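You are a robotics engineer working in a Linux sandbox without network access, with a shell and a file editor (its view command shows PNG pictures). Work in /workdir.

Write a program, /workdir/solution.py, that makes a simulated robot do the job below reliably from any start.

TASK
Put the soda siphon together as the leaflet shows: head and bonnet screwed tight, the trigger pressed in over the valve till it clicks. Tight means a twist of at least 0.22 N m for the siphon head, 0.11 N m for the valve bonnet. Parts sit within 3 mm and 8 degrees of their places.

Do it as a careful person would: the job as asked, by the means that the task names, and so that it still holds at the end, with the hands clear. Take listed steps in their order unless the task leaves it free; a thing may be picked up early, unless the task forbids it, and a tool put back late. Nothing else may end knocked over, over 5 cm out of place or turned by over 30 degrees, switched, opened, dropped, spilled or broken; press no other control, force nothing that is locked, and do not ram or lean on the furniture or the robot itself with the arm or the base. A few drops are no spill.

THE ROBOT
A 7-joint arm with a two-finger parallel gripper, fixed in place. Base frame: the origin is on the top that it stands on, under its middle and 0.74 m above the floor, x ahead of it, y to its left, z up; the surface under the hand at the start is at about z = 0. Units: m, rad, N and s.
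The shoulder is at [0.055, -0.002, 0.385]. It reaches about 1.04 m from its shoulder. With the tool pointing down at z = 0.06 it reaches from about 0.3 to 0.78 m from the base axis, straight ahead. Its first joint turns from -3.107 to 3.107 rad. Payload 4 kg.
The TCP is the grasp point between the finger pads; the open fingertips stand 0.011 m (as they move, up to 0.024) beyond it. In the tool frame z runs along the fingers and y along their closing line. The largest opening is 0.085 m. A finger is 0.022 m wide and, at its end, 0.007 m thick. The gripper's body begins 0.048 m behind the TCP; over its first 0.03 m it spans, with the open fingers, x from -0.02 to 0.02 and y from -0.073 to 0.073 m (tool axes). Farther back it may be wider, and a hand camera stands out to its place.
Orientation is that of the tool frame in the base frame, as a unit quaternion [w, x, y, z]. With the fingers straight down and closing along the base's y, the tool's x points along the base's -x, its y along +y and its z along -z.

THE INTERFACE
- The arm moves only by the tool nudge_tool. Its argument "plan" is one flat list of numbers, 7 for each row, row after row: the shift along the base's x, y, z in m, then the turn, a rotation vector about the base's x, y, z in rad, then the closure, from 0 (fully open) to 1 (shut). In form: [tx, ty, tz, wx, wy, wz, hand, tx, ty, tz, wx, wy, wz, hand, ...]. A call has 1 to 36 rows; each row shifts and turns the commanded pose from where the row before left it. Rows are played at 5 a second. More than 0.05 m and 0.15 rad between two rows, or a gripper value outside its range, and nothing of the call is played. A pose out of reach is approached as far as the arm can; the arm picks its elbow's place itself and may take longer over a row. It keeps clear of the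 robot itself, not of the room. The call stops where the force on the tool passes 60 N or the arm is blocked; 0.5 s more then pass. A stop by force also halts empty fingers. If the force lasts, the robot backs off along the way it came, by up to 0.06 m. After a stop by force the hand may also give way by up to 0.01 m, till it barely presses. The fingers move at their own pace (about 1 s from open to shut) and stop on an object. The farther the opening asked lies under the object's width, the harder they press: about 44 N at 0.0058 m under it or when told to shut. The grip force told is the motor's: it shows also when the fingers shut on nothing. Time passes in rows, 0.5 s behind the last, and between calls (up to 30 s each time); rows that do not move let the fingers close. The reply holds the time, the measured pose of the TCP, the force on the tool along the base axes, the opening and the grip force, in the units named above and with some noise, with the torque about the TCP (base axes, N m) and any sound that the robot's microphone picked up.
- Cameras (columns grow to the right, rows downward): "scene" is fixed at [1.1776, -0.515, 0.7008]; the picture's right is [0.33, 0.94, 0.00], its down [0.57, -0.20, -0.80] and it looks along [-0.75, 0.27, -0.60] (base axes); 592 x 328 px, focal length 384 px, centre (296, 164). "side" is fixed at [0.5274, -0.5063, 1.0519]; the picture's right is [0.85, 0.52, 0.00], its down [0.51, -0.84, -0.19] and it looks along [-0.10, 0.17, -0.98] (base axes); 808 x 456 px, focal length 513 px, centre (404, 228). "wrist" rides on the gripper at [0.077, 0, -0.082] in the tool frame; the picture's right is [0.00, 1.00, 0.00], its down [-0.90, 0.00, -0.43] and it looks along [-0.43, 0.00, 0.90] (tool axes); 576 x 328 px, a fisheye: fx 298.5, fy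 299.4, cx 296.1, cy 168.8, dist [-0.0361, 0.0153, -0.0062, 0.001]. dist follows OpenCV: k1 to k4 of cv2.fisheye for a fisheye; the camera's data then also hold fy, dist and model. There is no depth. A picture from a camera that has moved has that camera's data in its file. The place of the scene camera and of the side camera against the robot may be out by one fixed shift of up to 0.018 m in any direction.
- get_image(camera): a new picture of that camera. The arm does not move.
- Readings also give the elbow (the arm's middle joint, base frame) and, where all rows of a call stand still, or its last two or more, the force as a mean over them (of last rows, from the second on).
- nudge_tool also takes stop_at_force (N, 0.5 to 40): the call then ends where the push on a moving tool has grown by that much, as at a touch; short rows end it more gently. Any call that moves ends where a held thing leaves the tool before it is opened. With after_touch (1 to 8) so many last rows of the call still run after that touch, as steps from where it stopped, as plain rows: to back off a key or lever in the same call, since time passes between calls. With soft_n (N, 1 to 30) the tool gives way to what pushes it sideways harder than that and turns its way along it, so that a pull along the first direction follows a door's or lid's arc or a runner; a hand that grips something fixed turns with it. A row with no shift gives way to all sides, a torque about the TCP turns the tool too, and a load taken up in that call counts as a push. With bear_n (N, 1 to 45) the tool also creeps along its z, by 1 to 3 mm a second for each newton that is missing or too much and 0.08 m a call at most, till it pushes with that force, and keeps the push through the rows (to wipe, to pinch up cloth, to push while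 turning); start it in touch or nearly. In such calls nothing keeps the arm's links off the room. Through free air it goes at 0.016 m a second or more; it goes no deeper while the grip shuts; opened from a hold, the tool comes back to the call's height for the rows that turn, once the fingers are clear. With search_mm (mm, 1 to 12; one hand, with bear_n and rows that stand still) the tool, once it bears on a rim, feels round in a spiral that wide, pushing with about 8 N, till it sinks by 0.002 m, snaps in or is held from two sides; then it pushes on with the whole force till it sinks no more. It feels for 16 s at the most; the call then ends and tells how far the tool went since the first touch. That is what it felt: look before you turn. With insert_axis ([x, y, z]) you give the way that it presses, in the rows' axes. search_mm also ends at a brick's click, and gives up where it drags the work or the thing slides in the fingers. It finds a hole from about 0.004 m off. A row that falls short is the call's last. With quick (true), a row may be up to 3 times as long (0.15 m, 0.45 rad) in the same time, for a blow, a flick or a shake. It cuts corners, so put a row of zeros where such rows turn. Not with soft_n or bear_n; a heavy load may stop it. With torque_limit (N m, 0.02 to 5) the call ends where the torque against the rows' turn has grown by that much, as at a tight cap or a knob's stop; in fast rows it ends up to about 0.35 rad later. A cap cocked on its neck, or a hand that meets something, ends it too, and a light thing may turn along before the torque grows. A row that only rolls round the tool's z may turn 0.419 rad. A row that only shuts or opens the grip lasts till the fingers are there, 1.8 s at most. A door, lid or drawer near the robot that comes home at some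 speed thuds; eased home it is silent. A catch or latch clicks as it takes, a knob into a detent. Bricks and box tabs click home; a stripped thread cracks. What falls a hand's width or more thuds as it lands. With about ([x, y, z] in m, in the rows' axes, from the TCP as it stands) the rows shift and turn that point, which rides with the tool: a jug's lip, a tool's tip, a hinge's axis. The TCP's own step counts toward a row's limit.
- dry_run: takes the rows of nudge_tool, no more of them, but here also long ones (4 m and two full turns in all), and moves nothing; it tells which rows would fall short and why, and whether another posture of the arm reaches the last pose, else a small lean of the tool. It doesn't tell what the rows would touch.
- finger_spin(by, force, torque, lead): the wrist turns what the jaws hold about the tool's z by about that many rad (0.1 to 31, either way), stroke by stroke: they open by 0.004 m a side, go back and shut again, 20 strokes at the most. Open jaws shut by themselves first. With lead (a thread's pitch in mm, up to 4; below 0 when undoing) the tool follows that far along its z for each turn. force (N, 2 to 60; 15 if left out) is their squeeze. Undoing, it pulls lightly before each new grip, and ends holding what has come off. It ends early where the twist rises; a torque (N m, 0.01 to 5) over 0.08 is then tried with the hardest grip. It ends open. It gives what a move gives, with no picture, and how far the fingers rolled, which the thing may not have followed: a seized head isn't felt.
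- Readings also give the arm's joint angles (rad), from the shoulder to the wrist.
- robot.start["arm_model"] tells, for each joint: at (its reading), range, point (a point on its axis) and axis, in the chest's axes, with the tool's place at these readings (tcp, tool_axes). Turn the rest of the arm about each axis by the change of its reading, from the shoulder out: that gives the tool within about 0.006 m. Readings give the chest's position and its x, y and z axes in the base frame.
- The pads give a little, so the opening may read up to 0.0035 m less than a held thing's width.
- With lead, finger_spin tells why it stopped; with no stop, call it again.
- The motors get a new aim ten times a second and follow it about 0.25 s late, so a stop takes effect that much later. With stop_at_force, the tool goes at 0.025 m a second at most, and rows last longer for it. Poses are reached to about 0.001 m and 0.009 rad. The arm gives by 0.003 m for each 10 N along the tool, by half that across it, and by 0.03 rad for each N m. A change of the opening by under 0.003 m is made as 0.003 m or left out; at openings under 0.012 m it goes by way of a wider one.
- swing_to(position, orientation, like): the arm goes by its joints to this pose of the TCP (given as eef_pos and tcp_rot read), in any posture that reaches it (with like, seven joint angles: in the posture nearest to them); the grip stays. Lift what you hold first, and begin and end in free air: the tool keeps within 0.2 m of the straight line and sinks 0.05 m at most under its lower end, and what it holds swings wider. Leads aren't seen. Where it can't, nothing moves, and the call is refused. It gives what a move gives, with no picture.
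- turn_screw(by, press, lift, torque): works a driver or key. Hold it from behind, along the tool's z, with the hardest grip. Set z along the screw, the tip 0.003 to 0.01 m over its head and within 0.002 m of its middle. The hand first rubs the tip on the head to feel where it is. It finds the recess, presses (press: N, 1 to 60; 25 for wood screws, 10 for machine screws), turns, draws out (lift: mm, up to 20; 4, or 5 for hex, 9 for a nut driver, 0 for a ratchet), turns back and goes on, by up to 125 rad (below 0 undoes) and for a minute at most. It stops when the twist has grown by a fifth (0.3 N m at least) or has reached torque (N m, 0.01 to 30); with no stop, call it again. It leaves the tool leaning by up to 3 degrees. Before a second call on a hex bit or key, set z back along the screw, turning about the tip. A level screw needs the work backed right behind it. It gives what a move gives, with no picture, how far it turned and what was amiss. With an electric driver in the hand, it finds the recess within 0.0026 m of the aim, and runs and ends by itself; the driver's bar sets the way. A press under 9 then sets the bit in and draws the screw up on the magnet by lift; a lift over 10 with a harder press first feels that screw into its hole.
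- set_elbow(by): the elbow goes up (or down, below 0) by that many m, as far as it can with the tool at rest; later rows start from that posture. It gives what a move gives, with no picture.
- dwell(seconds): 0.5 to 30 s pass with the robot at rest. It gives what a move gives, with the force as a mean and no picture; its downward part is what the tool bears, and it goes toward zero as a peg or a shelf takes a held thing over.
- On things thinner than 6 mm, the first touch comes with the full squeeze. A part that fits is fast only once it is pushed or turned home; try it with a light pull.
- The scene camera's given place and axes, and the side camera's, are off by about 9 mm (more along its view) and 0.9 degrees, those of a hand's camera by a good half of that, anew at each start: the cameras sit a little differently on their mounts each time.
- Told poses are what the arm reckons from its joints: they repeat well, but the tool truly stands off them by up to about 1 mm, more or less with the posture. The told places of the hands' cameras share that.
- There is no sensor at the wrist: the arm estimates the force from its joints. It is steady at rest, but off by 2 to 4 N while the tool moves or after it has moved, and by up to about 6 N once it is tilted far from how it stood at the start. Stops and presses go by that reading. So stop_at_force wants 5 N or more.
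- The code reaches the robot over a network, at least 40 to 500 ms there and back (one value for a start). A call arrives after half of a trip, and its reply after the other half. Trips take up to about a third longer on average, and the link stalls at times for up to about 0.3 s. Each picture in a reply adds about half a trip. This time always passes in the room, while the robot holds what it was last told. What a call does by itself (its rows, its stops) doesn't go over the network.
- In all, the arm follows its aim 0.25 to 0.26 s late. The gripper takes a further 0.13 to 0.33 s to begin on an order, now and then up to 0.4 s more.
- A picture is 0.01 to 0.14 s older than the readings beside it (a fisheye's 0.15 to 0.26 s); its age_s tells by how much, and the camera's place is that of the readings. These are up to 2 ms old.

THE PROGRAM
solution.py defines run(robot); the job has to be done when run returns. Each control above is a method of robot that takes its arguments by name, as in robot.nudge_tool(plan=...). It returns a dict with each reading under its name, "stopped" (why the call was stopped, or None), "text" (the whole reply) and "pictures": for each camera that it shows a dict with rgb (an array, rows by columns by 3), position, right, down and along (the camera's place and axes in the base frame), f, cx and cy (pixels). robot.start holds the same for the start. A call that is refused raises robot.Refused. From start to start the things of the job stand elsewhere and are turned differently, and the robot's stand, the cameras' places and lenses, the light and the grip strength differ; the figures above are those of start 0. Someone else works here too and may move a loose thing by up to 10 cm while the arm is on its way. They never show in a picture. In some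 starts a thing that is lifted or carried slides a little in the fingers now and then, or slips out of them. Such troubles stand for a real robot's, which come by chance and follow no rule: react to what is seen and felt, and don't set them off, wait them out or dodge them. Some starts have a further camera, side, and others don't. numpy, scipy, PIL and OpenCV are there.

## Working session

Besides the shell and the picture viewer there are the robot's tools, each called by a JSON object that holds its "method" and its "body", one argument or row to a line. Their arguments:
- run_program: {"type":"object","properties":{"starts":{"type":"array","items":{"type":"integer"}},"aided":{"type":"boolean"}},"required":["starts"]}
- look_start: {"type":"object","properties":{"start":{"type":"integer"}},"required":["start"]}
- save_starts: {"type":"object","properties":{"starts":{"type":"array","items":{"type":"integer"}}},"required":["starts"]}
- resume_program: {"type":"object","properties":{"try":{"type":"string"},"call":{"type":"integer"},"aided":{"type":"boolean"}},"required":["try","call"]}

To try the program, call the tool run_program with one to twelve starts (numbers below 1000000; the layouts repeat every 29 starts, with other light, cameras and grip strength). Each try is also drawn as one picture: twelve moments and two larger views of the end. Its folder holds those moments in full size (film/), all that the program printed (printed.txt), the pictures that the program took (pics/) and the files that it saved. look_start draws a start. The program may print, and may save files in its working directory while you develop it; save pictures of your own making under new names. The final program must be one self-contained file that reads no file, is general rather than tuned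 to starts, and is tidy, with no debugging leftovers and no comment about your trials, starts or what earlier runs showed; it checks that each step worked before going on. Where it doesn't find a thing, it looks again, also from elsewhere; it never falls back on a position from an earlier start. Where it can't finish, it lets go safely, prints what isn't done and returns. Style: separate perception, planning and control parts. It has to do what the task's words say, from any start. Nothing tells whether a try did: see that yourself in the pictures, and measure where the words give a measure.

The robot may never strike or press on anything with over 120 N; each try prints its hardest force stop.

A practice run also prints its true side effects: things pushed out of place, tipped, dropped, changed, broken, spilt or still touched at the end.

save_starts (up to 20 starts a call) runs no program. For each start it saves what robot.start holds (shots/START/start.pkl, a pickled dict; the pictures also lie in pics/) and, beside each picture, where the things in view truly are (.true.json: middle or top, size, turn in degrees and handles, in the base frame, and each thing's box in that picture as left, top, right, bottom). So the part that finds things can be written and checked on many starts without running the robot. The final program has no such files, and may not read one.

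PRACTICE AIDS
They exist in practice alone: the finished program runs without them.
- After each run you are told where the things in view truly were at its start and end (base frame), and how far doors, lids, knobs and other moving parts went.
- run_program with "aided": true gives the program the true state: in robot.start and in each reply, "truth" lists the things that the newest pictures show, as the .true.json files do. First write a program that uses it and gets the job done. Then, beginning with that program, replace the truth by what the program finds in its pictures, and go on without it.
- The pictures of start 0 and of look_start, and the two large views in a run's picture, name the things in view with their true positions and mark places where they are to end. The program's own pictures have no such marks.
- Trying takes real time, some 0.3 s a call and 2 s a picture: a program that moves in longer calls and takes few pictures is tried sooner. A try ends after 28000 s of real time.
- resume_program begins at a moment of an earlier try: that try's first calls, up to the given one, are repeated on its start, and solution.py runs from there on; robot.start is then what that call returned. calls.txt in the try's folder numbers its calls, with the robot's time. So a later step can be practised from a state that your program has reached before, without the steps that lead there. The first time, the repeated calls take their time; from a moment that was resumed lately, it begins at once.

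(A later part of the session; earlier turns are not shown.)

```bash
cd /workdir && cat src/c1_vision.py src/c2_finding.py
```

```text
# ----------------------------------------------------------------------------------------------
# Perception
# ----------------------------------------------------------------------------------------------

# Each colour's middle and spread against the table's: red over green, blue over green, lightness (logs).
COLOURS = {"table": ((0, 0, -0.08), (0.013, 0.05, 0.22)),
           "wood": ((0.15, 0.04, -0.33), (0.03, 0.06, 0.25)),
           "brass": ((0.01, -0.5, -0.45), (0.06, 0.15, 0.4)),
           "steel": ((0.02, 0.33, -0.35), (0.025, 0.1, 0.35)),
           "black": ((0.03, 0.32, -1.15), (0.035, 0.13, 0.3)),
           "white": ((0.025, 0.32, -0.05), (0.025, 0.08, 0.25)),
           "paper": ((0.02, 0.37, 0.05), (0.02, 0.06, 0.25)),
           "red": ((0.7, 0.22, -0.85), (0.12, 0.08, 0.25)),
           "blue": ((-0.34, 0.6, -0.67), (0.13, 0.13, 0.35)),
           "brown": ((0.25, 0.26, -1.1), (0.08, 0.12, 0.4))}


class View:
    """A picture and its camera. A hand camera's view also knows where the fingers were."""

    def __init__(self, picture, mount=None, width=None):
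        self.rgb = picture["rgb"]
        self.focal = np.array([picture["f"], picture.get("fy", picture["f"])])
        self.centre = np.array([picture["cx"], picture["cy"]])
        self.bend = picture.get("dist")
        u, _, vt = np.linalg.svd(np.column_stack([picture["right"], picture["down"], picture["along"]]))
        self.told = pose(u @ vt, picture["position"])
        self.width, self._evidence = width, {}
        self.tool = self.told @ inverse(HAND_CAMERA)
        self.set_mount(np.eye(4) if mount is None else mount)

    def set_mount(self, mount):
        """The mount is how the camera truly sits, seen from where it is told to be."""
        self.pose = self.told @ mount
        self.eye = self.pose[:3, 3]

    def _stretch(self, angle):
        return np.polyval([*self.bend[::-1], 1], angle ** 2)

    def project(self, points):
        local = (np.asarray(points) - self.eye) @ self.pose[:3, :3]
        if self.bend is None:
            return local[..., :2] / np.maximum(local[..., 2:], 1e-6) * self.focal + self.centre
        off_axis = np.hypot(local[..., 0], local[..., 1]) + 1e-12
        angle = np.minimum(np.arctan2(off_axis, local[..., 2]), 1.5)
        return local[..., :2] * (angle * self._stretch(angle) / off_axis)[..., None] * self.focal + self.centre

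    def rays(self, pixels):
        flat = (np.asarray(pixels, float) - self.centre) / self.focal
        radius = np.linalg.norm(flat, axis=-1, keepdims=True) + 1e-12
        angle = np.arctan(radius) if self.bend is None else radius
        for _ in range(0 if self.bend is None else 5):
            angle = radius / self._stretch(angle)
        return np.concatenate([flat * np.sin(angle) / radius, np.cos(angle)], axis=-1) @ self.pose[:3, :3].T

    def on_plane(self, pixels, height):
        rays = self.rays(pixels)
        return self.eye + rays * (height - self.eye[2]) / np.minimum(rays[..., 2:], -1e-3)

    def pixel_size(self, point):
        return np.linalg.norm(point - self.eye) / self.focal[0]

    def sample(self, image, pixels, interpolation=cv2.INTER_LINEAR):
        """An image's values at a 2-D array of pixel places; zero outside."""
        places = np.clip(pixels, -50, 2000).astype(np.float32)
        return cv2.remap(image, places[..., 0], places[..., 1], interpolation)

    def silhouette(self, solids, T, mask=None):
        mask = np.zeros(self.rgb.shape[:2], np.uint8) if mask is None else mask
        for solid in solids:
            corners = np.round(8 * np.clip(self.project(apply(T, solid.corners)), -2000, 2000)).astype(np.int32)
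            cv2.fillConvexPoly(mask, cv2.convexHull(corners), 1, shift=3)
        return mask

    @cached_property
    def in_frame(self):
        """Where the picture shows anything: off its border and inside a fisheye's circle."""
        rows, columns = np.indices(self.rgb.shape[:2])
        inside = np.zeros(rows.shape, bool)
        inside[4:-4, 4:-4] = True
        return inside & ((self.bend is None) | (np.hypot(columns - self.centre[0], rows - self.centre[1]) < 300))

    @cached_property
    def unblocked(self):
        """Where the picture shows the room and not the fingers."""
        if self.width is None:
            return self.in_frame.astype(np.uint8)
        fingers = cv2.dilate(self.silhouette(finger_shape(self.width).solids, self.tool), np.ones((5, 5), np.uint8))
        return (self.in_frame & (fingers == 0)).astype(np.uint8)

    @cached_property
    def smooth(self):
        return cv2.GaussianBlur(np.sqrt(self.rgb.astype(np.float32) / 255), (0, 0), 0.6)

    def shows(self, points):
        return self.sample(self.unblocked, self.project(points)[None], cv2.INTER_NEAREST)[0] > 0

    @cached_property
    def hues(self):
        """The picture's colours against the table's, which is its commonest yellow."""
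        logs = np.log(cv2.GaussianBlur(self.rgb.astype(np.float32), (0, 0), 0.8) + 10)
        blue = logs[..., 2] - logs[..., 1]
        hues = np.dstack([logs[..., 0] - logs[..., 1] + 0.3 * blue, blue, logs[..., 1]])
        yellow = hues[(np.abs(hues[..., 0]) < 0.17) & (blue < -0.2) & (blue > -0.75) & (hues[..., 2] > 4.3)]
        table = np.array([-0.02, -0.45, 5.2], np.float32)
        if len(yellow) > 500:
            counts, bins = np.histogram(yellow[:, 0], 34)
            table = np.median(yellow[np.abs(yellow[:, 0] - bins[counts.argmax()]) < 0.03], axis=0)
        hues -= table
        hues[..., 0] -= 0.3 * np.minimum(hues[..., 1] + 0.6, 0)
        hues[..., 1] = np.maximum(hues[..., 1], -0.6)
        return hues

    def likelihood(self, colour):
        middle, spread = np.float32(COLOURS[colour])
        return -2.5 * np.log1p(np.square((self.hues - middle) / spread) / 4).sum(axis=2) - np.log(spread).sum()

    def evidence(self, colour):
        """For each pixel, from -1 to 1: whether it has this colour rather than a top's or some other."""
        if colour not in self._evidence:
            rivals = [self.likelihood(other) for other in ("table", "wood") if other != colour]
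            evidence = np.tanh((self.likelihood(colour) - np.maximum(np.max(rivals, axis=0), 0.5)) / 2)
            if colour in ("brass", "steel", "white", "paper"):
                glare = (self.rgb[..., :2].min(axis=2) > 245) & (rivals[0] < 3)
                evidence[glare] = np.maximum(evidence[glare], 0.3)
            self._evidence[colour] = evidence
        return self._evidence[colour]


class Edges:
    """A model's edges in a view, matched to the nearest edges of the picture."""

    def __init__(self, view, thing, reach, screens=(), in_hand=False):
        """The reach is in pixels. Screens are other things that may stand in front."""
        T = thing.pose
        step = max(1 * MM, 2.5 * view.pixel_size(thing.middle))
        points, along = thing.shape.outline(apply(inverse(T), view.eye), step)
        points, along = apply(T, points), along @ T[:3, :3].T
        self.drawn = len(points)
        if self.drawn:
            seen = view.sample((view.in_frame if in_hand else view.unblocked).astype(np.uint8),
                               view.project(points)[None], cv2.INTER_NEAREST)[0] > 0
            for screen in screens:
                seen &= ~screen.hides(points, view.eye)
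            points, along = points[seen], along[seen]
            self.last = (thing.shape.last[0], thing.shape.last[1][seen], thing.shape.last[2][seen])  # DEV
        self.points = points
        self.offsets, self.weights, self.gradients = np.zeros(0), np.zeros(0), np.zeros((0, 3))
        if len(points):
            self._match(view, along, reach)

    def _match(self, view, along, reach):
        pixels = view.project(self.points)
        across = unit(view.project(self.points + 0.1 * MM * along) - pixels)[:, ::-1] * [1, -1]
        tries = np.arange(-3 * reach - 1, 3 * reach + 1.01, 0.5)
        one, other = (view.sample(view.smooth, pixels[:, None] + (tries[:, None] + side) * across[:, None],
                                  cv2.INTER_CUBIC) for side in (0.7, -0.7))
        contrast = np.linalg.norm(one - other, axis=2)
        peak = np.zeros(contrast.shape, bool)
        peak[:, 1:-1] = (contrast[:, 1:-1] >= contrast[:, :-2]) & (contrast[:, 1:-1] > contrast[:, 2:])
        merit = peak * contrast ** 2 / (contrast ** 2 + 0.05 ** 2) * np.exp(-0.5 * (tries / reach) ** 2)
        row, best = np.arange(len(pixels)), merit.argmax(axis=1).clip(1, len(tries) - 2)
        before, at, after = (contrast[row, best + k] for k in (-1, 0, 1))
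        between = np.clip((before - after) / np.minimum(before - 2 * at + after, -1e-6), -1, 1)
        self.offsets, self.weights = tries[best] + 0.25 * between, merit[row, best]
        # How far, in pixels, an edge moves across itself for each metre that its point moves.
        self.gradients = np.stack([np.sum((view.project(self.points + 1e-5 * axis) - pixels) * across, axis=1)
                                   for axis in (X, Y, Z)], axis=1) / 1e-5

    def jacobian(self, about):
        """How the edges move with a shift of the model and a turn about a point."""
        return np.hstack([self.gradients, np.cross(self.points - about, self.gradients)])


def nudged(T, step, about):
    return shift(step[:3]) @ turned(T, step[3:], about)


def fit(thing, views, spread, reaches, screens=(), axes=np.eye(3), in_hand=False):
    """The thing, moved so that its edges meet those in the views.

    The spread tells how far its pose may be off: three shifts and three turns, along the axes.
    """
    basis = np.kron(np.eye(2), axes) * spread
    moved, so_far = thing, np.zeros(6)
    for reach in reaches:
        found = [Edges(view, moved, reach, screens, in_hand) for view in views]
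        J = np.vstack([edges.jacobian(moved.middle) for edges in found]) @ basis
        offsets = np.concatenate([edges.offsets for edges in found])
        weights = np.concatenate([edges.weights / max(1, edges.weights.sum() / 40) for edges in found]) / reach ** 2
        so_far += np.linalg.solve(J.T @ (J * weights[:, None]) + np.eye(6), J.T @ (weights * offsets) - so_far)
        moved = Thing(thing.shape, nudged(thing.pose, basis @ so_far, thing.middle), thing.slack)
    return moved


def edge_match(thing, views, screens=(), in_hand=False):
    """From 0 to 1: how well the views bear out the thing's edges."""
    weights = np.concatenate([Edges(view, thing, 1, screens, in_hand).weights for view in views])
    return weights.sum() / (len(weights) + 3)


def calibrate(sightings, mount, reaches=(8, 6, 4, 3, 2, 1.5, 1, 1, 1)):
    """Finds how the hand camera sits, and refines some things' poses along with it.

    Each sighting is a thing, the spread of its pose (three shifts, three turns) and its views.
    """
    size = 6 * (1 + len(sightings))
    for reach in reaches:
        normal, pull = np.zeros((size, size)), np.zeros(size)
        for k, (thing, _, views) in enumerate(sightings, 1):
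            screens = [other for other, _, _ in sightings if other is not thing]
            for view in views:
                view.set_mount(mount)
                edges = Edges(view, thing, reach, screens)
                J = np.zeros((len(edges.points), size))
                J[:, :6] = -edges.jacobian(view.eye) @ np.kron(np.eye(2), view.pose[:3, :3])
                J[:, 6 * k:6 * k + 6] = edges.jacobian(thing.middle)
                normal += J.T @ (J * edges.weights[:, None])
                pull += J.T @ (edges.weights * edges.offsets)
        spread = np.concatenate([[0.01] * 3 + [0.02] * 3] + [spread for _, spread, _ in sightings])
        step = spread * np.linalg.solve(normal * np.outer(spread, spread) + np.eye(size), spread * pull)
        mount = mount @ nudged(np.eye(4), step[:6], np.zeros(3))
        for k, (thing, _, _) in enumerate(sightings, 1):
            thing.pose = nudged(thing.pose, step[6 * k:6 * k + 6], thing.middle)
    return mount


class Clues:
    """What some views tell about a shape that is sought, leaving out what other things cover."""

    def __init__(self, shape, views, others=(), grounds=()):
        """The grounds are things that the shape may lie on; they hide its edges but cover no colours."""
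        self.shape, self.views, self.screens = shape, views, [*others, *grounds]
        self.known, self.maps = [], []
        for view in views:
            covered = np.zeros(view.rgb.shape[:2], np.uint8)
            for other in others:
                if (other.middle - view.eye) @ view.pose[:3, 2] > 0:
                    view.silhouette(other.shape.solids, other.pose, covered)
            known = (view.unblocked > cv2.dilate(covered, np.ones((3, 3), np.uint8))).astype(np.float32)
            self.known.append(known)
            self.maps.append({colour: view.evidence(colour) * known for colour in shape.samples})

    def blobs(self, colour, height):
        """Where patches of a colour, of a size that suits the shape, meet a level plane."""
        area, places = 4 * np.prod(np.sort(self.shape.half)[:2]), []
        for view, maps in zip(self.views, self.maps):
            patches = cv2.morphologyEx((maps[colour] > 0.2).astype(np.uint8), cv2.MORPH_CLOSE, np.ones((3, 3)))
            _, _, stats, centres = cv2.connectedComponentsWithStats(patches)
            points = view.on_plane(centres[1:], height)
            sizes = stats[1:, cv2.CC_STAT_AREA] * (np.linalg.norm(points - view.eye, axis=1) / view.focal[0]) ** 2
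            good = (stats[1:, cv2.CC_STAT_AREA] > 5) & (sizes > 0.08 * area) & (sizes < 40 * self.shape.radius ** 2)
            places += list(points[good])
        return places

    def fill(self, poses, nearest=5):
        """For each of an array of poses, how well the colours there bear the shape out."""
        middles = poses[..., :3, :3] @ self.shape.middle + poses[..., :3, 3]
        middle = middles.reshape(-1, 3).mean(axis=0)
        worth = np.array([(0.1 + view.shows(middle[None])[0]) / view.pixel_size(middle) ** 2 for view in self.views])
        total, seen = 0, 0
        for i in np.argsort(-worth)[:nearest]:
            view = self.views[i]
            for colour, points in self.shape.samples.items():
                placed = points @ np.swapaxes(poses[..., :3, :3], -1, -2) + poses[..., None, :3, 3]
                pixels = view.project(placed.reshape(-1, len(points), 3))
                total += view.sample(self.maps[i][colour], pixels).sum(axis=1) * worth[i]
                seen += (0.2 + 0.8 * view.sample(self.known[i], pixels)).sum(axis=1) * worth[i]
        return (total / seen).reshape(poses.shape[:-2])

    def cover(self, poses):
        """For each of an array of poses, how much of the shape's colour its outlines take in, and how little else."""
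        solid, total = self.shape.solids[0], np.zeros(poses.shape[:-2])
        corners = solid.corners @ np.swapaxes(poses[..., :3, :3], -1, -2) + poses[..., None, :3, 3]
        for view, maps in zip(self.views, self.maps):
            small = cv2.resize(maps[solid.colour], None, fx=0.25, fy=0.25, interpolation=cv2.INTER_AREA)
            pixels = np.clip(view.project(corners) / 4, -500, 500).astype(np.int32)
            for index in np.ndindex(total.shape):
                mask = cv2.fillConvexPoly(np.zeros(small.shape, np.uint8), cv2.convexHull(pixels[index]), 1)
                total[index] += np.vdot(small, mask)
        return total

    def climb(self, poses, score, leaning=False):
        """The poses, each slid and turned on its top to where it scores best, and their scores."""
        poses, radius = np.array(poses), self.shape.radius
        for step in radius * np.array([0.4, 0.3, 0.2, 0.15, 0.1, 0.07, 0.05, 0.03] if not leaning else
                                      [0.2, 0.2, 0.15, 0.15, 0.1, 0.1, 0.07, 0.07, 0.05, 0.05, 0.03, 0.03]):
            around = np.tile(np.eye(4), (len(poses), 1, 1))
            around[:, :3, 3] = poses[:, :3, :3] @ self.shape.middle + poses[:, :3, 3]
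            moves = [np.eye(4)] + [shift(step * heading(a)) for a in circle(6)]
            moves += [turn(Z, sign * step / radius) for sign in (1, -1)]
            if leaning:
                moves += [shift(0, 0, sign * step / 2) for sign in (1, -1)]
                moves += [turn(heading(a), step / radius) for a in circle(6)]
            tried = around[:, None] @ np.array(moves) @ (np.linalg.inv(around) @ poses)[:, None]
            scores = score(tried)
            poses = tried[np.arange(len(poses)), scores.argmax(axis=1)]
        return poses, scores.max(axis=1)

    def best_views(self, thing, count):
        points = apply(thing.pose, np.vstack(list(self.shape.samples.values())))
        worth = [view.sample(known, view.project(points)[None]).mean() ** 2 / view.pixel_size(thing.middle)
                 for view, known in zip(self.views, self.known)]
        return [i for i in np.argsort(worth)[::-1][:count] if worth[i] > 0.15 * max(worth)]

    def colour_match(self, thing):
        """Near 1 where a thing fills its outline with its colours, and they don't spill over it."""
        inside, outside, area, rim = 0, 0, 1, 1
        for i in self.best_views(thing, 4):
            view, maps, known = self.views[i], self.maps[i], self.known[i]
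            values, whole = np.full(known.shape, -1, np.float32), np.zeros(known.shape, np.uint8)
            for colour in maps:
                mask = view.silhouette([solid for solid in self.shape.solids if solid.colour == colour], thing.pose)
                values, whole = np.where(mask, np.maximum(values, maps[colour]), values), whole | mask
            ring = cv2.dilate(whole, np.ones((13, 13), np.uint8)) > cv2.dilate(whole, np.ones((5, 5), np.uint8))
            inside += values[whole > 0].sum()
            area += (0.2 + 0.8 * known[whole > 0]).sum()
            outside += np.max([maps[colour][ring] for colour in maps], axis=0).clip(0).sum()
            rim += known[ring].sum()
        return inside / area - 2 * outside / rim

    def quality(self, thing):
        """Well over 1 for a thing that is truly there, by its colours and its edges."""
        views = [self.views[i] for i in self.best_views(thing, 4)]
        return self.colour_match(thing) + edge_match(thing, views, self.screens) if views else -1.0

    def shortlist(self, seeds, count, score):
        """The likeliest poses, from lists of first guesses, one list for each place."""
        climbs = [self.climb(poses, score) for poses in seeds]
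        matches = [self.colour_match(Thing(self.shape, poses[fills.argmax()])) for poses, fills in climbs]
        return [T for i in np.argsort(matches)[::-1][:3] if matches[i] > max(matches) - 0.35
                for T in distinct(*climbs[i], self.shape, count)]

    def refine(self, T, spread, count=4):
        thing = Thing(self.shape, T)
        views = [self.views[i] for i in self.best_views(thing, count)]
        wide = [6, 4] if self.shape.radius > 0.07 else []
        return fit(thing, views, spread, wide + [3, 2, 2, 1.5, 1, 1], self.screens) if views else thing


def distinct(poses, scores, shape, count):
    """The best-scored poses, leaving out those that put the shape much where a better one does."""
    points, kept = np.vstack(list(shape.samples.values())), []
    for i in np.argsort(scores)[::-1]:
        placed = apply(poses[i], points)
        gaps = [np.linalg.norm(placed[:, None] - apply(T, points), axis=2).min(axis=1).max() for T in kept
                if T[2, :3] @ poses[i][2, :3] > 0.5]
        if min(gaps, default=1) > 0.25 * shape.radius + 2 * MM:
            kept.append(poses[i])
        if len(kept) == count:
            break
    return kept


def spaced(places, gap):
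    kept = []
    for place in places:
        if all(np.linalg.norm(place[:2] - other[:2]) > gap for other in kept):
            kept.append(place)
    return kept


class Table:
    """A map of where the views have shown the bare table."""

    CELL, CORNER, CELLS = 5 * MM, np.array([-0.4, -1.0]), (400, 340)

    def __init__(self):
        rows, columns = np.indices(self.CELLS)
        self.points = np.dstack([self.CORNER[0] + columns * self.CELL, self.CORNER[1] + rows * self.CELL, 0 * rows])
        self.bare, self.outline = np.zeros(self.CELLS, bool), None

    def update(self, views, screens):
        for view in views:
            covered = np.zeros(view.rgb.shape[:2], np.uint8)
            for thing in screens:
                view.silhouette(thing.shape.solids, thing.pose, covered)
            bare = ((view.evidence("table") > 0.5) & (view.unblocked > covered)).astype(np.uint8)
            steep = np.linalg.norm(self.points - view.eye, axis=2) < 2.2 * view.eye[2]
            self.bare |= steep & (view.sample(cv2.erode(bare, np.ones((3, 3))), view.project(self.points)) > 0)
        solid = cv2.morphologyEx(self.bare.astype(np.uint8), cv2.MORPH_OPEN, np.ones((5, 5)))
        _, labels, stats, _ = cv2.connectedComponentsWithStats(solid)
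        large = 1 + np.flatnonzero(stats[1:, cv2.CC_STAT_AREA] > 0.02 / self.CELL ** 2)
        if len(large):
            self.outline = cv2.convexHull(self.points[np.isin(labels, large)][:, :2].astype(np.float32))

    def depth(self, point):
        """How far inside the table's edge a point lies."""
        if self.outline is None:
            return 1.0
        return cv2.pointPolygonTest(self.outline, (float(point[0]), float(point[1])), True)


FLAT = np.array([5 * MM, 5 * MM, 0, 0, 0, 0.15])
LEANING = np.array([5 * MM, 5 * MM, 4 * MM, 0.15, 0.15, 0.15])


class Finder:
    """Finds the fixtures and the parts in views."""

    def __init__(self, world):
        self.world, self.table = world, Table()

    def clues(self, name, shape, views):
        things = self.world.things
        grounds = [things[board] for board in BOARDS if board in things and name in PARTS]
        others = [thing for other, thing in things.items() if other != name and all(thing is not g for g in grounds)]
        return Clues(shape, views, others, grounds)

    def fixture(self, name, views, places=None):
        """A fixture that stands on the table, and its quality."""
        shape = FIXTURES[name]
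        clues = self.clues(name, shape, views)
        if places is None:
            places = [place for place in clues.blobs(shape.solids[0].colour, shape.solids[0].vertices[:, 2].mean())
                      if self.table.depth(place) > 0 and 0.1 < hypot(*place[:2]) < 1.1]
        seeds = [[shift(*place[:2], 0) @ turn(Z, yaw) for yaw in ([0] if shape is BOTTLE else circle(8))]
                 for place in spaced(places, 0.5 * shape.radius)]
        poses = clues.shortlist(seeds, 2, clues.cover if shape is LEAFLET else clues.fill)
        poses += [turned(T, pi * Z) for T in poses if name in BOARDS]
        things = [clues.refine(T, FLAT * [4, 4, 0, 0, 0, 1]) for T in poses]
        return max(((thing, clues.quality(thing)) for thing in things), key=lambda pair: pair[1],
                   default=(None, -1))

    def tops(self, place, reach):
        """The heights of the tops within reach of a place."""
        heights = {0.0}
        for board in (self.world.things[name] for name in BOARDS if name in self.world.things):
            beyond = (np.abs(apply(inverse(board.pose), place)) - board.shape.half)[:2].max()
            if beyond < -reach:
                return {BOARD_TOP}
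            if beyond < reach:
                heights.add(BOARD_TOP)
        return heights

    def may_lean(self, name, thing):
        """Whether something stands near enough for the thing to lean on it."""
        box = thing.pose @ shift(thing.shape.middle)
        return self.world.box_clearance(box, np.zeros((1, 3)), thing.shape.half[None], skip=(name,)) < 6 * MM

    def part(self, part, views, near=None, radius=0.15):
        """A loose part, anywhere on the table or within a radius of a point, and its quality."""
        shape = part.shape
        clues = self.clues(part.name, shape, views)

        def allowed(place):
            return self.table.depth(place) > -0.01 and (near is None or hypot(*(place - near)[:2]) < radius)

        places = [place for place in clues.blobs(shape.solids[-1].colour, 15 * MM) if allowed(place)]
        poses = clues.shortlist([[shift(*place[:2], top) @ turn(Z, yaw) @ shape.resting(up)
                                  for top in self.tops(place, shape.radius) for up in part.rests
                                  for yaw in ([0] if part.is_round and abs(up[2]) == 1 else circle(12))]
                                 for place in spaced(places, 0.5 * shape.radius)], 5, clues.fill)
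        things = [clues.refine(T, FLAT) for T in poses]
        if part.name in BOARD_SEATS and "tube board" in self.world.things:
            seat = self.world.things["tube board"].pose @ BOARD_SEATS[part.name]
            things += [clues.refine(seat, FLAT)] if allowed(seat[:3, 3]) else []
        ranked = sorted(((clues.quality(thing), thing) for thing in things), key=lambda pair: -pair[0])
        for _, thing in ranked[:3]:
            if self.may_lean(part.name, thing):
                for T in (thing.pose, clues.climb([thing.pose], clues.fill, leaning=True)[0][0]):
                    leaning = clues.refine(clues.refine(T, LEANING).pose, LEANING)
                    if np.abs((leaning.pose - thing.pose)[2]) @ [*shape.half, 1] > 2 * MM:
                        ranked.append((clues.quality(leaning) - 0.05, leaning))
        quality, thing = max(ranked, key=lambda pair: pair[0], default=(-1, None))
        return thing, quality
```

```bash
cd /workdir && cat src/d1_planning.py src/d2_handling.py src/e_control.py
```

```text
# ----------------------------------------------------------------------------------------------
# Planning
# ----------------------------------------------------------------------------------------------

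class Kinematics:
    """The arm's joints: forward from the robot's own model, inverse from a plain 7-joint arm."""

    SHOULDER = np.array([0.06, 0.0, 0.385])
    UPPER_ARM, FOREARM, HAND = 0.4208, 0.3143, 0.3095
    SWIVELS = (0.0, 0.35, -0.35, 0.7, -0.7)

    def __init__(self, start):
        model = start["arm_model"]
        chest = pose(np.transpose(start["chest axes"]), start["chest position"])
        self.zero, self.limits = np.array(model["at"]), np.array(model["range"])
        self.points = apply(chest, model["point"])
        self.axes = unit(np.array(model["axis"]) @ chest[:3, :3].T)
        self.tool = chest @ pose(np.transpose(model["tool_axes"]), model["tcp"])

    def forward(self, q):
        """The tool's pose, and a point on each joint's axis and that axis."""
        T, points, axes = np.eye(4), np.empty((7, 3)), np.empty((7, 3))
        for i, (point, axis) in enumerate(zip(self.points, self.axes)):
            points[i], axes[i] = apply(T, point), T[:3, :3] @ axis
            joint = turn(axis, q[i] - self.zero[i])
            joint[:3, 3] = point - joint[:3, :3] @ point
            T = T @ joint
        return T @ self.tool, points, axes

    def solve(self, T, q, margin=0.08):
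        """The joints near q that bring the tool to a pose, or as near to it as they can."""
        low, high = self.limits[:, 0] + margin, self.limits[:, 1] - margin
        low[3] = 0.3
        for _ in range(25):
            now, points, axes = self.forward(q)
            error = np.r_[T[:3, 3] - now[:3, 3], 0.3 * rotvec_between(now, T)]
            if np.abs(error).max() < 0.5 * MM:
                break
            J = np.vstack([np.cross(axes, now[:3, 3] - points).T, 0.3 * axes.T])
            step = J.T @ np.linalg.solve(J @ J.T + 4e-4 * np.eye(6), error)
            q = np.clip(q + step * min(1, 0.3 / np.abs(step).max()), low, high)
        return q

    def wrist(self, T):
        """Where each of these tool poses needs the wrist, seen from the shoulder."""
        return T[..., :3, 3] - self.HAND * T[..., :3, 2] - self.SHOULDER

    def in_reach(self, T):
        wrist = self.wrist(T)
        distance = np.linalg.norm(wrist, axis=-1)
        return (distance > 0.29) & (distance < 0.722) & (np.hypot(wrist[..., 0], wrist[..., 1]) > 0.13)

    def postures(self, T):
        """Elbow-up joint angles for a tool pose, by the elbow's swivel and the wrist's flip."""
        if not self.in_reach(T):
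            return {}
        wrist = self.wrist(T)
        distance = np.linalg.norm(wrist)
        line = wrist / distance
        up = unit(Z - line[2] * line)
        along = (self.UPPER_ARM ** 2 - self.FOREARM ** 2 + distance ** 2) / (2 * distance)
        found = {}
        for swivel in self.SWIVELS:
            elbow = along * line + sqrt(self.UPPER_ARM ** 2 - along ** 2) * apply(turn(line, swivel), up)
            q1, q2 = atan2(elbow[1], elbow[0]), acos(elbow[2] / self.UPPER_ARM)
            upper = turn(Z, q1) @ turn(Y, q2)
            forearm = (wrist - elbow) @ upper[:3, :3]
            q3, q4 = -atan2(forearm[1], forearm[0]), acos(np.clip(forearm[2] / self.FOREARM, -1, 1))
            W = (upper @ turn(Z, -q3) @ turn(Y, q4)).T @ T @ turn(Z, pi)
            q5, q6, q7 = -atan2(W[1, 2], W[0, 2]), acos(np.clip(W[2, 2], -1, 1)), -atan2(W[2, 1], -W[2, 0])
            for flip, hand in enumerate([(q5, q6, q7), (wrap(q5 + pi), -q6, wrap(q7 + pi))]):
                q = np.array([q1, q2, q3, q4, *hand])
                if abs(q3) < 1.6 and np.all((q > self.limits[:, 0] + 0.15) & (q < self.limits[:, 1] - 0.15)):
                    found[swivel, flip] = q
        return found

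    @staticmethod
    def strain(q):
        """How awkward a posture is: elbow swung out, forearm rolled, arm or wrist straight."""
        return 0.5 * abs(q[2]) + 0.25 * abs(q[4]) + 2 * max(0, 0.6 - q[3]) + 3 * max(0, 0.35 - abs(q[5]))


@dataclass
class Load:
    """A part in the hand, and its pose in the tool frame."""
    part: Part
    pose: np.ndarray


def box_gap(points, middles, halves, enough):
    """The least gap, up to enough, between some points and some boxes; negative where a point is inside."""
    x, y, z = points.T
    for (mx, my, mz), (hx, hy, hz) in zip(middles, halves):
        dx, dy, dz = np.abs(x - mx) - hx, np.abs(y - my) - hy, np.abs(z - mz) - hz
        widest = np.maximum(np.maximum(dx, dy), dz)
        least = widest.min()
        if 0 < least < enough:
            near = widest < enough
            least = sqrt((np.maximum([dx[near], dy[near], dz[near]], 0) ** 2).sum(axis=0).min())
        enough = min(enough, least)
    return enough


class World:
    """What is known to stand where."""

    def __init__(self):
        self.things = {"stand": Thing(STAND, np.eye(4), 8 * MM)}
        self.wall = None
        self.unknown_below = 0.3

    def box_clearance(self, T, middles, halves, skip=(), enough=0.06):
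        """The least gap between some boxes, given in the frame T, and the things and the wall."""
        back, least = inverse(T), enough
        extent = np.linalg.norm(np.abs(middles) + halves, axis=1).max() + enough
        for name, thing in self.things.items():
            if name in skip or np.linalg.norm(thing.middle - T[:3, 3]) > thing.shape.radius + extent:
                continue
            local = back @ thing.pose
            rough = np.linalg.norm(np.maximum(np.abs(apply(local, thing.shape.middle) - middles) - halves, 0), axis=1)
            near = rough - thing.shape.radius - thing.slack < least
            if near.any():
                points = apply(local, thing.shape.points)
                least = box_gap(points, middles[near], halves[near], least + thing.slack) - thing.slack
        if self.wall is not None:
            normal, offset = self.wall
            least = min(least, offset - (apply(T, middles) @ normal + halves @ np.abs(normal @ T[:3, :3])).max())
        return least

    def hand_clearance(self, T, narrow, wide=None, skip=()):
        """The least gap round the hand at a tool pose. Only the fingertips may graze the table."""
        middles, halves = hand_boxes(narrow, wide or narrow)
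        heights = apply(T, middles)[:, 2] - halves @ np.abs(T[2, :3]) - self.unknown_below
        heights[-len(HAND_BODY):] -= 6 * MM
        return min(heights.min(), self.box_clearance(T, middles, halves, skip))

    def part_clearance(self, part, T):
        """The least gap round a part at a pose."""
        shape = part.shape
        return min(shape.lowest(T), self.box_clearance(T, shape.middle[None], shape.half[None], (part.name,)))

    def arm_clearance(self, joints):
        """The least gap round the forearm, from the points on the joints' axes."""
        elbow, wrist = joints[3], joints[5]
        forearm = pose(axes_along(wrist - elbow), (elbow + wrist) / 2)
        half = np.array([[0.05, 0.05, np.linalg.norm(wrist - elbow) / 2 + 0.05]])
        return min(wrist[2] - 0.07, self.box_clearance(forearm, np.zeros((1, 3)), half, skip=("stand",)))

    def blocks_view(self, eye, target, skip=()):
        return any(thing.hides(target[None], eye)[0] for name, thing in self.things.items() if name not in skip)


class Planner:
    """Finds postures, ways through free air and places to look from."""

    MARGIN = 15 * MM
    JOINT_WEIGHTS = np.array([1, 1, 0.7, 0.7, 0.5, 0.5, 0.25])

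    def __init__(self, kinematics, world):
        self.kinematics, self.world = kinematics, world
        self.random = np.random.default_rng(0)

    def effort(self, q, other):
        return float(np.abs(q - other) @ self.JOINT_WEIGHTS)

    def posture(self, poses, near):
        """Cost and joints of the best posture for the first pose from which the others are reached."""
        choices = [self.kinematics.postures(T) for T in poses]
        ranked = []
        for key, q in choices[0].items():
            if all(key in other and np.abs(other[key] - q).max() < 1.0 for other in choices[1:]):
                strain = max(self.kinematics.strain(choice[key]) for choice in choices)
                ranked.append((strain + 0.2 * self.effort(q, near), key))
        for cost, key in sorted(ranked):
            if all(self.world.arm_clearance(self.kinematics.forward(choice[key])[1]) > self.MARGIN
                   for choice in (choices[0], choices[-1])):
                return cost, choices[0][key]
        return None

    def clearance(self, q, width, load):
        T, joints, _ = self.kinematics.forward(q)
        gaps = [self.world.hand_clearance(T, width), self.world.arm_clearance(joints)]
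        return min(gaps + ([self.world.part_clearance(load.part, T @ load.pose)] if load else []))

    def is_free(self, a, b, width, load, ends):
        """Whether the straight way between two postures keeps its margin; less will do near the ends."""
        reach = np.abs(b - a) @ [0.8, 0.8, 0.5, 0.6, 0.35, 0.35, 0.12] + 1e-9
        t = 0.0
        while t <= 1:
            q = a + t * (b - a)
            gap = self.clearance(q, width, load)
            if gap < min([self.MARGIN] + [room - 2 * MM + 0.03 * self.effort(q, end) for end, room in ends]):
                return False
            t += max(gap, 10 * MM) / reach
        return True

    def path(self, start, goal, width, load=None):
        """Postures that lead from start to goal, rising as far as the things between call for."""
        ends = [(q, self.clearance(q, width, load)) for q in (start, goal)]

        def free(way):
            return all(self.is_free(a, b, width, load, ends) for a, b in zip(way, way[1:]))

        def raised(q, height):
            T = self.kinematics.forward(q)[0]
            return self.kinematics.solve(shift(Z * (height - T[2, 3])) @ T, q) if height > T[2, 3] + 0.01 else q

        lowest = min(self.kinematics.forward(q)[0][2, 3] for q in (start, goal))
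        for height in np.arange(lowest, 0.6, 0.05):
            way = [start, raised(start, height), raised(goal, height), goal]
            if free(way):
                return way
        for _ in range(150):
            one, other = (raised(q, self.random.uniform(0.1, 0.45)) for q in (start, goal))
            via = (one + other) / 2 + self.random.normal(0, 0.35, 7) - [0, 0.3, 0, 0, 0, 0, 0]
            way = [start, one, np.clip(via, *(self.kinematics.limits + [0.2, -0.2]).T), other, goal]
            if free(way):
                return way
        return None

    def swings(self, a, b):
        """The way from one posture to another, cut into steps whose tool paths are nearly straight."""
        if np.abs(b - a).max() < 0.005:
            return []
        line = np.array([self.kinematics.forward(a + t * (b - a))[0][:3, 3] for t in np.linspace(0, 1, 7)])
        straight = (segment_distance(line, line[0], line[-1]).max() < 0.05
                    and line[:, 2].min() > min(line[0, 2], line[-1, 2]) - 0.02)
        if straight and np.abs(b - a)[:6].max() < 1.2 and abs(b[6] - a[6]) < 2.6:
            return [b]
        return self.swings(a, (a + b) / 2) + self.swings((a + b) / 2, b)

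    def viewpoints(self, target, distance, slants, near, width, others=(), skip=()):
        """Tool poses and postures, best first, from which the hand camera sees a point above the fingers.

        Directions unlike the others (unit vectors from the point to earlier viewpoints) are preferred.
        """
        ranked = []
        for slant, azimuth, roll in itertools.product(slants, circle(12), circle(8)):
            toward_eye = sin(slant) * heading(azimuth) + cos(slant) * Z
            eye = target + distance * toward_eye
            camera = pose(axes_along(-toward_eye, heading(azimuth + pi / 2)), eye) @ turn(Z, roll) @ turn(X, -0.14)
            T = camera @ inverse(HAND_CAMERA)
            if T[2, 2] < -0.55 and self.kinematics.in_reach(T):
                alike = max([toward_eye @ other for other in others], default=0)
                cost = 1 + T[2, 2] + 12 * max(0, alike - 0.72) + 0.5 * abs(slant - slants[0])
                postures = self.kinematics.postures(T).values()
                moves = [self.kinematics.strain(q) + 0.3 * self.effort(q, near) for q in postures]
                if moves:
                    ranked.append((cost + min(moves), len(ranked), T, eye))
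        for _, _, T, eye in sorted(ranked):
            if self.world.hand_clearance(T, width) > 2 * self.MARGIN and not self.world.blocks_view(eye, target, skip):
                found = self.posture([T], near)
                if found:
                    yield T, found[1]


BACK_OFF = 50 * MM


@dataclass(eq=False)
class Grip:
    """A way to hold a part: the tool's pose in the part's frame."""
    part: Part
    hold: Hold
    tool: np.ndarray
    cost: float
    style: tuple            # the same for grips that differ only in the side that the hand comes from

    @cached_property
    def is_free(self):
        """Whether the hand can come and close without touching the rest of the part."""
        points = apply(inverse(self.tool), self.part.shape.points)
        boxes = hand_boxes(self.hold.width + 2 * MM, self.hold.opening)
        return box_gap(np.vstack([points, points + 10 * MM * Z]), *boxes, 1 * MM) > 0.3 * MM


def pinch(hold, lean, back, up):
    """The tool's pose in a hold's frame, and how long a stretch lies between the pads.

    The hand leans from the hold's axis toward its x axis. A corner of the pads lies at the
    hold's low end; back and up draw the hand away from there, across and along the axis.
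    """
    acute = min(lean, pi - lean)
    forward, across = np.array([-sin(acute), -cos(acute)]), np.array([cos(acute), -sin(acute)])
    corner = np.array([back - np.interp(acute, np.radians([0, 20, 45, 70, 90]), mm(-11, -7, 0, 3, 6)), hold.low + up])
    tip = corner - PAD_WIDTH / 2 * across
    line = np.c_[np.zeros(50), np.linspace(hold.low, hold.high, 50)] - tip
    between = (np.abs(line @ across) < PAD_WIDTH / 2) & (line @ forward <= 0) & (line @ forward > -PAD_LENGTH)
    u, v = tip - fingertip(hold.width) * forward
    if lean > pi / 2:
        v = hold.low + hold.high - v
    return shift(u, 0, v) @ turn(Y, pi + lean), between.mean() * (hold.high - hold.low)


@cache
def grips_of(part):
    """A part's grips, their tool poses and their costs, which grow as the pads hold less of it."""
    grips, leans = [], np.radians([0, 15, 30, 45, 60, 72, 85, 95, 108, 120, 135, 150, 165, 180])
    for hold, lean, back, up in itertools.product(part.holds, leans, mm(0, 2, 4, 6, 8), mm(0, 2, 5, 11)):
        tool, stretch = pinch(hold, lean, back, up)
        share = stretch / min(hold.high - hold.low, 18 * MM)
        if share > 0.35 and not (back and abs(cos(lean)) > 0.9):
            cost = hold.cost + 2 * max(0, 1 - share) + 40 * back + 20 * up
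            grips += [Grip(part, hold, hold.frame @ turn(Z, side) @ tool @ turn(Z, flip), cost, (lean, back, up, flip))
                      for flip in (0, pi) for side in circle(hold.sides)]
    return grips, np.array([grip.tool for grip in grips]), np.array([grip.cost for grip in grips])


@dataclass
class Transfer:
    """A planned pick and place: the part's poses, and the arm's postures on the way to each."""
    grip: Grip
    source: np.ndarray
    target: np.ndarray
    lift: float
    pick_posture: np.ndarray
    place_posture: np.ndarray
    cost: float


class Handler:
    """Plans how a part gets from where it lies to where it is wanted."""

    def __init__(self, planner):
        self.planner, self.world, self.kinematics = planner, planner.world, planner.kinematics

    def rough_costs(self, tools, rise):
        """What it costs at least to have the hand at each of these poses; infinite where it can't be."""
        middles, halves = hand_boxes(0, 0)
        heights = tools[..., 2, 3, None] + tools[..., 2, :3] @ middles.T - np.abs(tools[..., 2, :3]) @ halves.T
        possible = heights.min(axis=-1) > -3 * MM
        for way in (tools, tools @ shift(0, 0, -BACK_OFF), shift(0, 0, rise) @ tools):
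            possible &= self.kinematics.in_reach(way)
        stretch = np.abs(np.linalg.norm(self.kinematics.wrist(tools), axis=-1) - 0.52)
        return np.where(possible, 0.9 * (1 + tools[..., 2, 2]) + 2 * np.maximum(stretch - 0.12, 0), np.inf)

    def dock(self, grip, T, ways, near):
        """Further cost and posture for the hand at a pose that it comes to from one way and leaves by another."""
        hold, skip = grip.hold, (grip.part.name,)
        gap = self.world.hand_clearance(T, hold.width, hold.opening, skip)
        if gap < 0.2 * MM:
            return None
        for way, share in itertools.product(ways, (0.4, 1)):
            between = pose(T[:3, :3], T[:3, 3] + share * (way - T)[:3, 3])
            if self.world.hand_clearance(between, hold.width, hold.opening, skip) < share * 2 * MM:
                return None
        found = self.planner.posture([*ways, T], near)
        if not found:
            return None
        middles, halves = (boxes[-len(HAND_BODY):] for boxes in hand_boxes(hold.width, hold.opening))
        room = self.world.box_clearance(T, middles, halves, skip)
        return found[0] + 60 * max(0, 20 * MM - room) + 150 * max(0, 1.5 * MM - gap), found[1]

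    def lift_for(self, part, source):
        """How far a part goes straight up: out of any socket, and clear of its neighbours."""
        return next((lift for lift in mm(30, 50, 80, 110, 140)
                     if self.world.part_clearance(part, shift(0, 0, lift) @ source) > 12 * MM), 50 * MM)

    def place(self, grip, targets, costs, rise, near):
        """Cost, target and posture for about the best of some targets that a grip can put its part at."""
        tools, found = targets @ grip.tool, []
        costs = costs + self.rough_costs(tools, rise) + 0.3 * np.maximum(0, -tools[:, 2, 0])
        for i in np.argsort(costs)[:np.isfinite(costs).sum()]:
            docked = self.dock(grip, tools[i], [shift(0, 0, rise) @ tools[i], tools[i] @ shift(0, 0, -BACK_OFF)], near)
            found += [(costs[i] + docked[0], targets[i], docked[1])] if docked else []
            if len(found) == 4:
                break
        return min(found, key=lambda choice: choice[0], default=None)

    def transfer(self, part, source, targets, costs, rise, near, tries=12):
        """About the cheapest way from a pose to one of some targets, or None. It comes down by the rise."""
        grips, tools, grip_costs = grips_of(part)
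        targets, lift = np.array(targets), self.lift_for(part, source)
        sources = np.array([source] + [source @ shift(2 * part.shape.middle) @ turn(X, pi)] * part.reversible)
        picking = grip_costs + self.rough_costs(sources[:, None] @ tools, lift)
        rough = np.full(picking.shape, np.inf)
        for i in np.flatnonzero(np.isfinite(picking).any(axis=0)):
            if i == 0 or not part.is_round or np.isinf(rough[:, i - 1]).all() or grips[i - 1].style != grips[i].style:
                placing = (costs + self.rough_costs(targets @ tools[i], rise)).min()
            rough[:, i] = picking[:, i] + placing
        rough += self.planner.random.uniform(0, 0.02, rough.shape)
        best, unplaceable = None, set()
        for k, i in zip(*np.unravel_index(np.argsort(rough, axis=None)[:np.isfinite(rough).sum()], rough.shape)):
            grip, tool = grips[i], sources[k] @ tools[i]
            kind = grip.style if part.is_round else grip
            if best and (tries <= 0 or rough[k, i] > best.cost):
                break
            if kind in unplaceable or not grip.is_free:
                continue
            picked = self.dock(grip, tool, [tool @ shift(0, 0, -BACK_OFF), shift(0, 0, lift) @ tool], near)
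            if not picked or (best and rough[k, i] + picked[0] > best.cost):
                tries -= 0.1 * bool(best)
                continue
            placed = self.place(grip, targets, costs, rise, picked[1])
            if not placed:
                unplaceable.add(kind)
                continue
            tries -= 1
            cost = picking[k, i] + picked[0] + placed[0]
            if best is None or cost < best.cost:
                best = Transfer(grip, sources[k], placed[1], lift, picked[1], placed[2], cost)
        return best

    def stopover(self, part, source, spots, targets, costs, rise, near):
        """A way to lay a part down on a free spot, so that it can be taken from there to one of the targets."""
        rests = sorted(part.rests, key=lambda up: -unit(up) @ source[2, :3])
        anyhow = None
        for spot, up in itertools.product(spots, rests):
            resting, inward = part.shape.resting(up), atan2(-spot[1], -spot[0])
            top = atan2(resting[1, 2], resting[0, 2])
            upright = part.is_round and abs(up[2]) == 1
            for yaw in [0] if upright else np.radians([0, 45, -45, 90, -90, 135, -135, 180]):
                laid = shift(spot) @ turn(Z, inward - top + yaw) @ resting
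                onward = self.transfer(part, laid, targets, costs, rise, near, tries=1)
                if onward or (anyhow is None and up is not rests[0]):
                    alike = [laid @ turn(Z, a) for a in circle(24 if part.is_round else 1)]
                    there = self.transfer(part, source, alike, 0, 40 * MM, near, tries=4)
                    if there and onward:
                        return there
                    anyhow = anyhow or there
        return anyhow


# ----------------------------------------------------------------------------------------------
# Control
# ----------------------------------------------------------------------------------------------

class Setback(Exception):
    """A step went wrong in a way that another try may mend."""


class Dropped(Setback):
    """The held part left the fingers."""


class Arm:
    """The robot's moves, in absolute poses."""

    MOST_ROWS = 34

    def __init__(self, robot):
        self.robot, self.reading = robot, robot.start
        self.aim, self.opening = self.pose, self.width
        self.load = None

    @property
    def pose(self):
        w, x, y, z = self.reading["tcp_rot"]
        return pose(Rotation.from_quat([x, y, z, w]).as_matrix(), self.reading["eef_pos"])

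    @property
    def joints(self):
        return np.array(self.reading["joint angles"])

    @property
    def width(self):
        return min(self.reading["width"], FULL_OPENING)

    @property
    def stopped(self):
        return self.reading["stopped"] or ""

    def heard(self, *sounds):
        lines = [line for line in self.reading["text"].splitlines() if line.startswith("heard")]
        return any(sound in line for line in lines for sound in sounds)

    def _note(self, reading, aim):
        """Takes in a reply. Where the tool didn't get to its aim, the aim is where it is."""
        self.reading = reading
        astray = (np.linalg.norm(self.pose[:3, 3] - aim[:3, 3]) > 3 * MM
                  or np.linalg.norm(rotvec_between(self.pose, aim)) > 0.04)
        self.aim = self.pose if astray or self.stopped else aim
        if self.load and ("left the tool" in self.stopped or self.reading["grip_force"] < 1):
            self.load = None
            raise Dropped("it slipped out of the fingers")
        return not (astray or self.stopped)

    def play(self, steps, aim, **options):
        """Plays rows of shifts and turns at the present opening. Tells whether the aim was reached."""
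        closure = float(np.clip(1 - self.opening / FULL_OPENING, 0, 1))
        plan = [float(number) for step in steps for number in (*step, closure)]
        return self._note(self.robot.nudge_tool(plan=plan, **options), aim)

    def move(self, T, step=20 * MM, turn_step=0.1, **options):
        """Goes straight to a pose, by rows of about these lengths."""
        way = np.r_[T[:3, 3] - self.aim[:3, 3], rotvec_between(self.aim, T)]
        rows = max(np.linalg.norm(way[:3]) / step, np.linalg.norm(way[3:]) / turn_step)
        rows = int(np.clip(np.ceil(rows), 1, self.MOST_ROWS))
        return self.play([way / rows] * rows + [np.zeros(6)] * (0 if options else 1), T, **options)

    def move_by(self, offset, **options):
        return self.move(shift(offset) @ self.aim, **options)

    def swing(self, T, like):
        x, y, z, w = Rotation.from_matrix(T[:3, :3]).as_quat()
        try:
            reading = self.robot.swing_to(position=T[:3, 3].tolist(), orientation=[w, x, y, z], like=like.tolist())
        except self.robot.Refused as refusal:
            raise Setback(f"the arm refused a move ({refusal})") from None
        if not self._note(reading, T) and self.stopped:
            raise Setback(f"the arm was stopped on its way ({self.stopped})")

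    def set_opening(self, opening):
        if abs(opening - self.opening) > 0.5 * MM:
            self.opening = opening
            self.play([np.zeros(6)], self.aim)

    def release(self, opening):
        self.load = None
        self.set_opening(opening)

    def picture(self, camera):
        return self.robot.get_image(camera=camera)["pictures"][camera]


class Mover:
    """Takes the arm through free air along planned ways."""

    def __init__(self, arm, planner):
        self.arm, self.planner = arm, planner

    def travel(self, T, posture=None):
        arm, planner = self.arm, self.planner
        if posture is None:
            found = planner.posture([T], arm.joints)
            if not found:
                raise Setback("a pose is out of reach")
            posture = found[1]
        goal = planner.kinematics.solve(T, posture)
        way = planner.path(arm.joints, goal, arm.width, arm.load)
        if way is None:
            raise Setback("no free way was found")
        steps = [q for a, b in zip(way, way[1:]) for q in planner.swings(a, b)]
        for q in steps[:-1]:
            arm.swing(planner.kinematics.forward(q)[0], q)
        arm.swing(T, goal)
```

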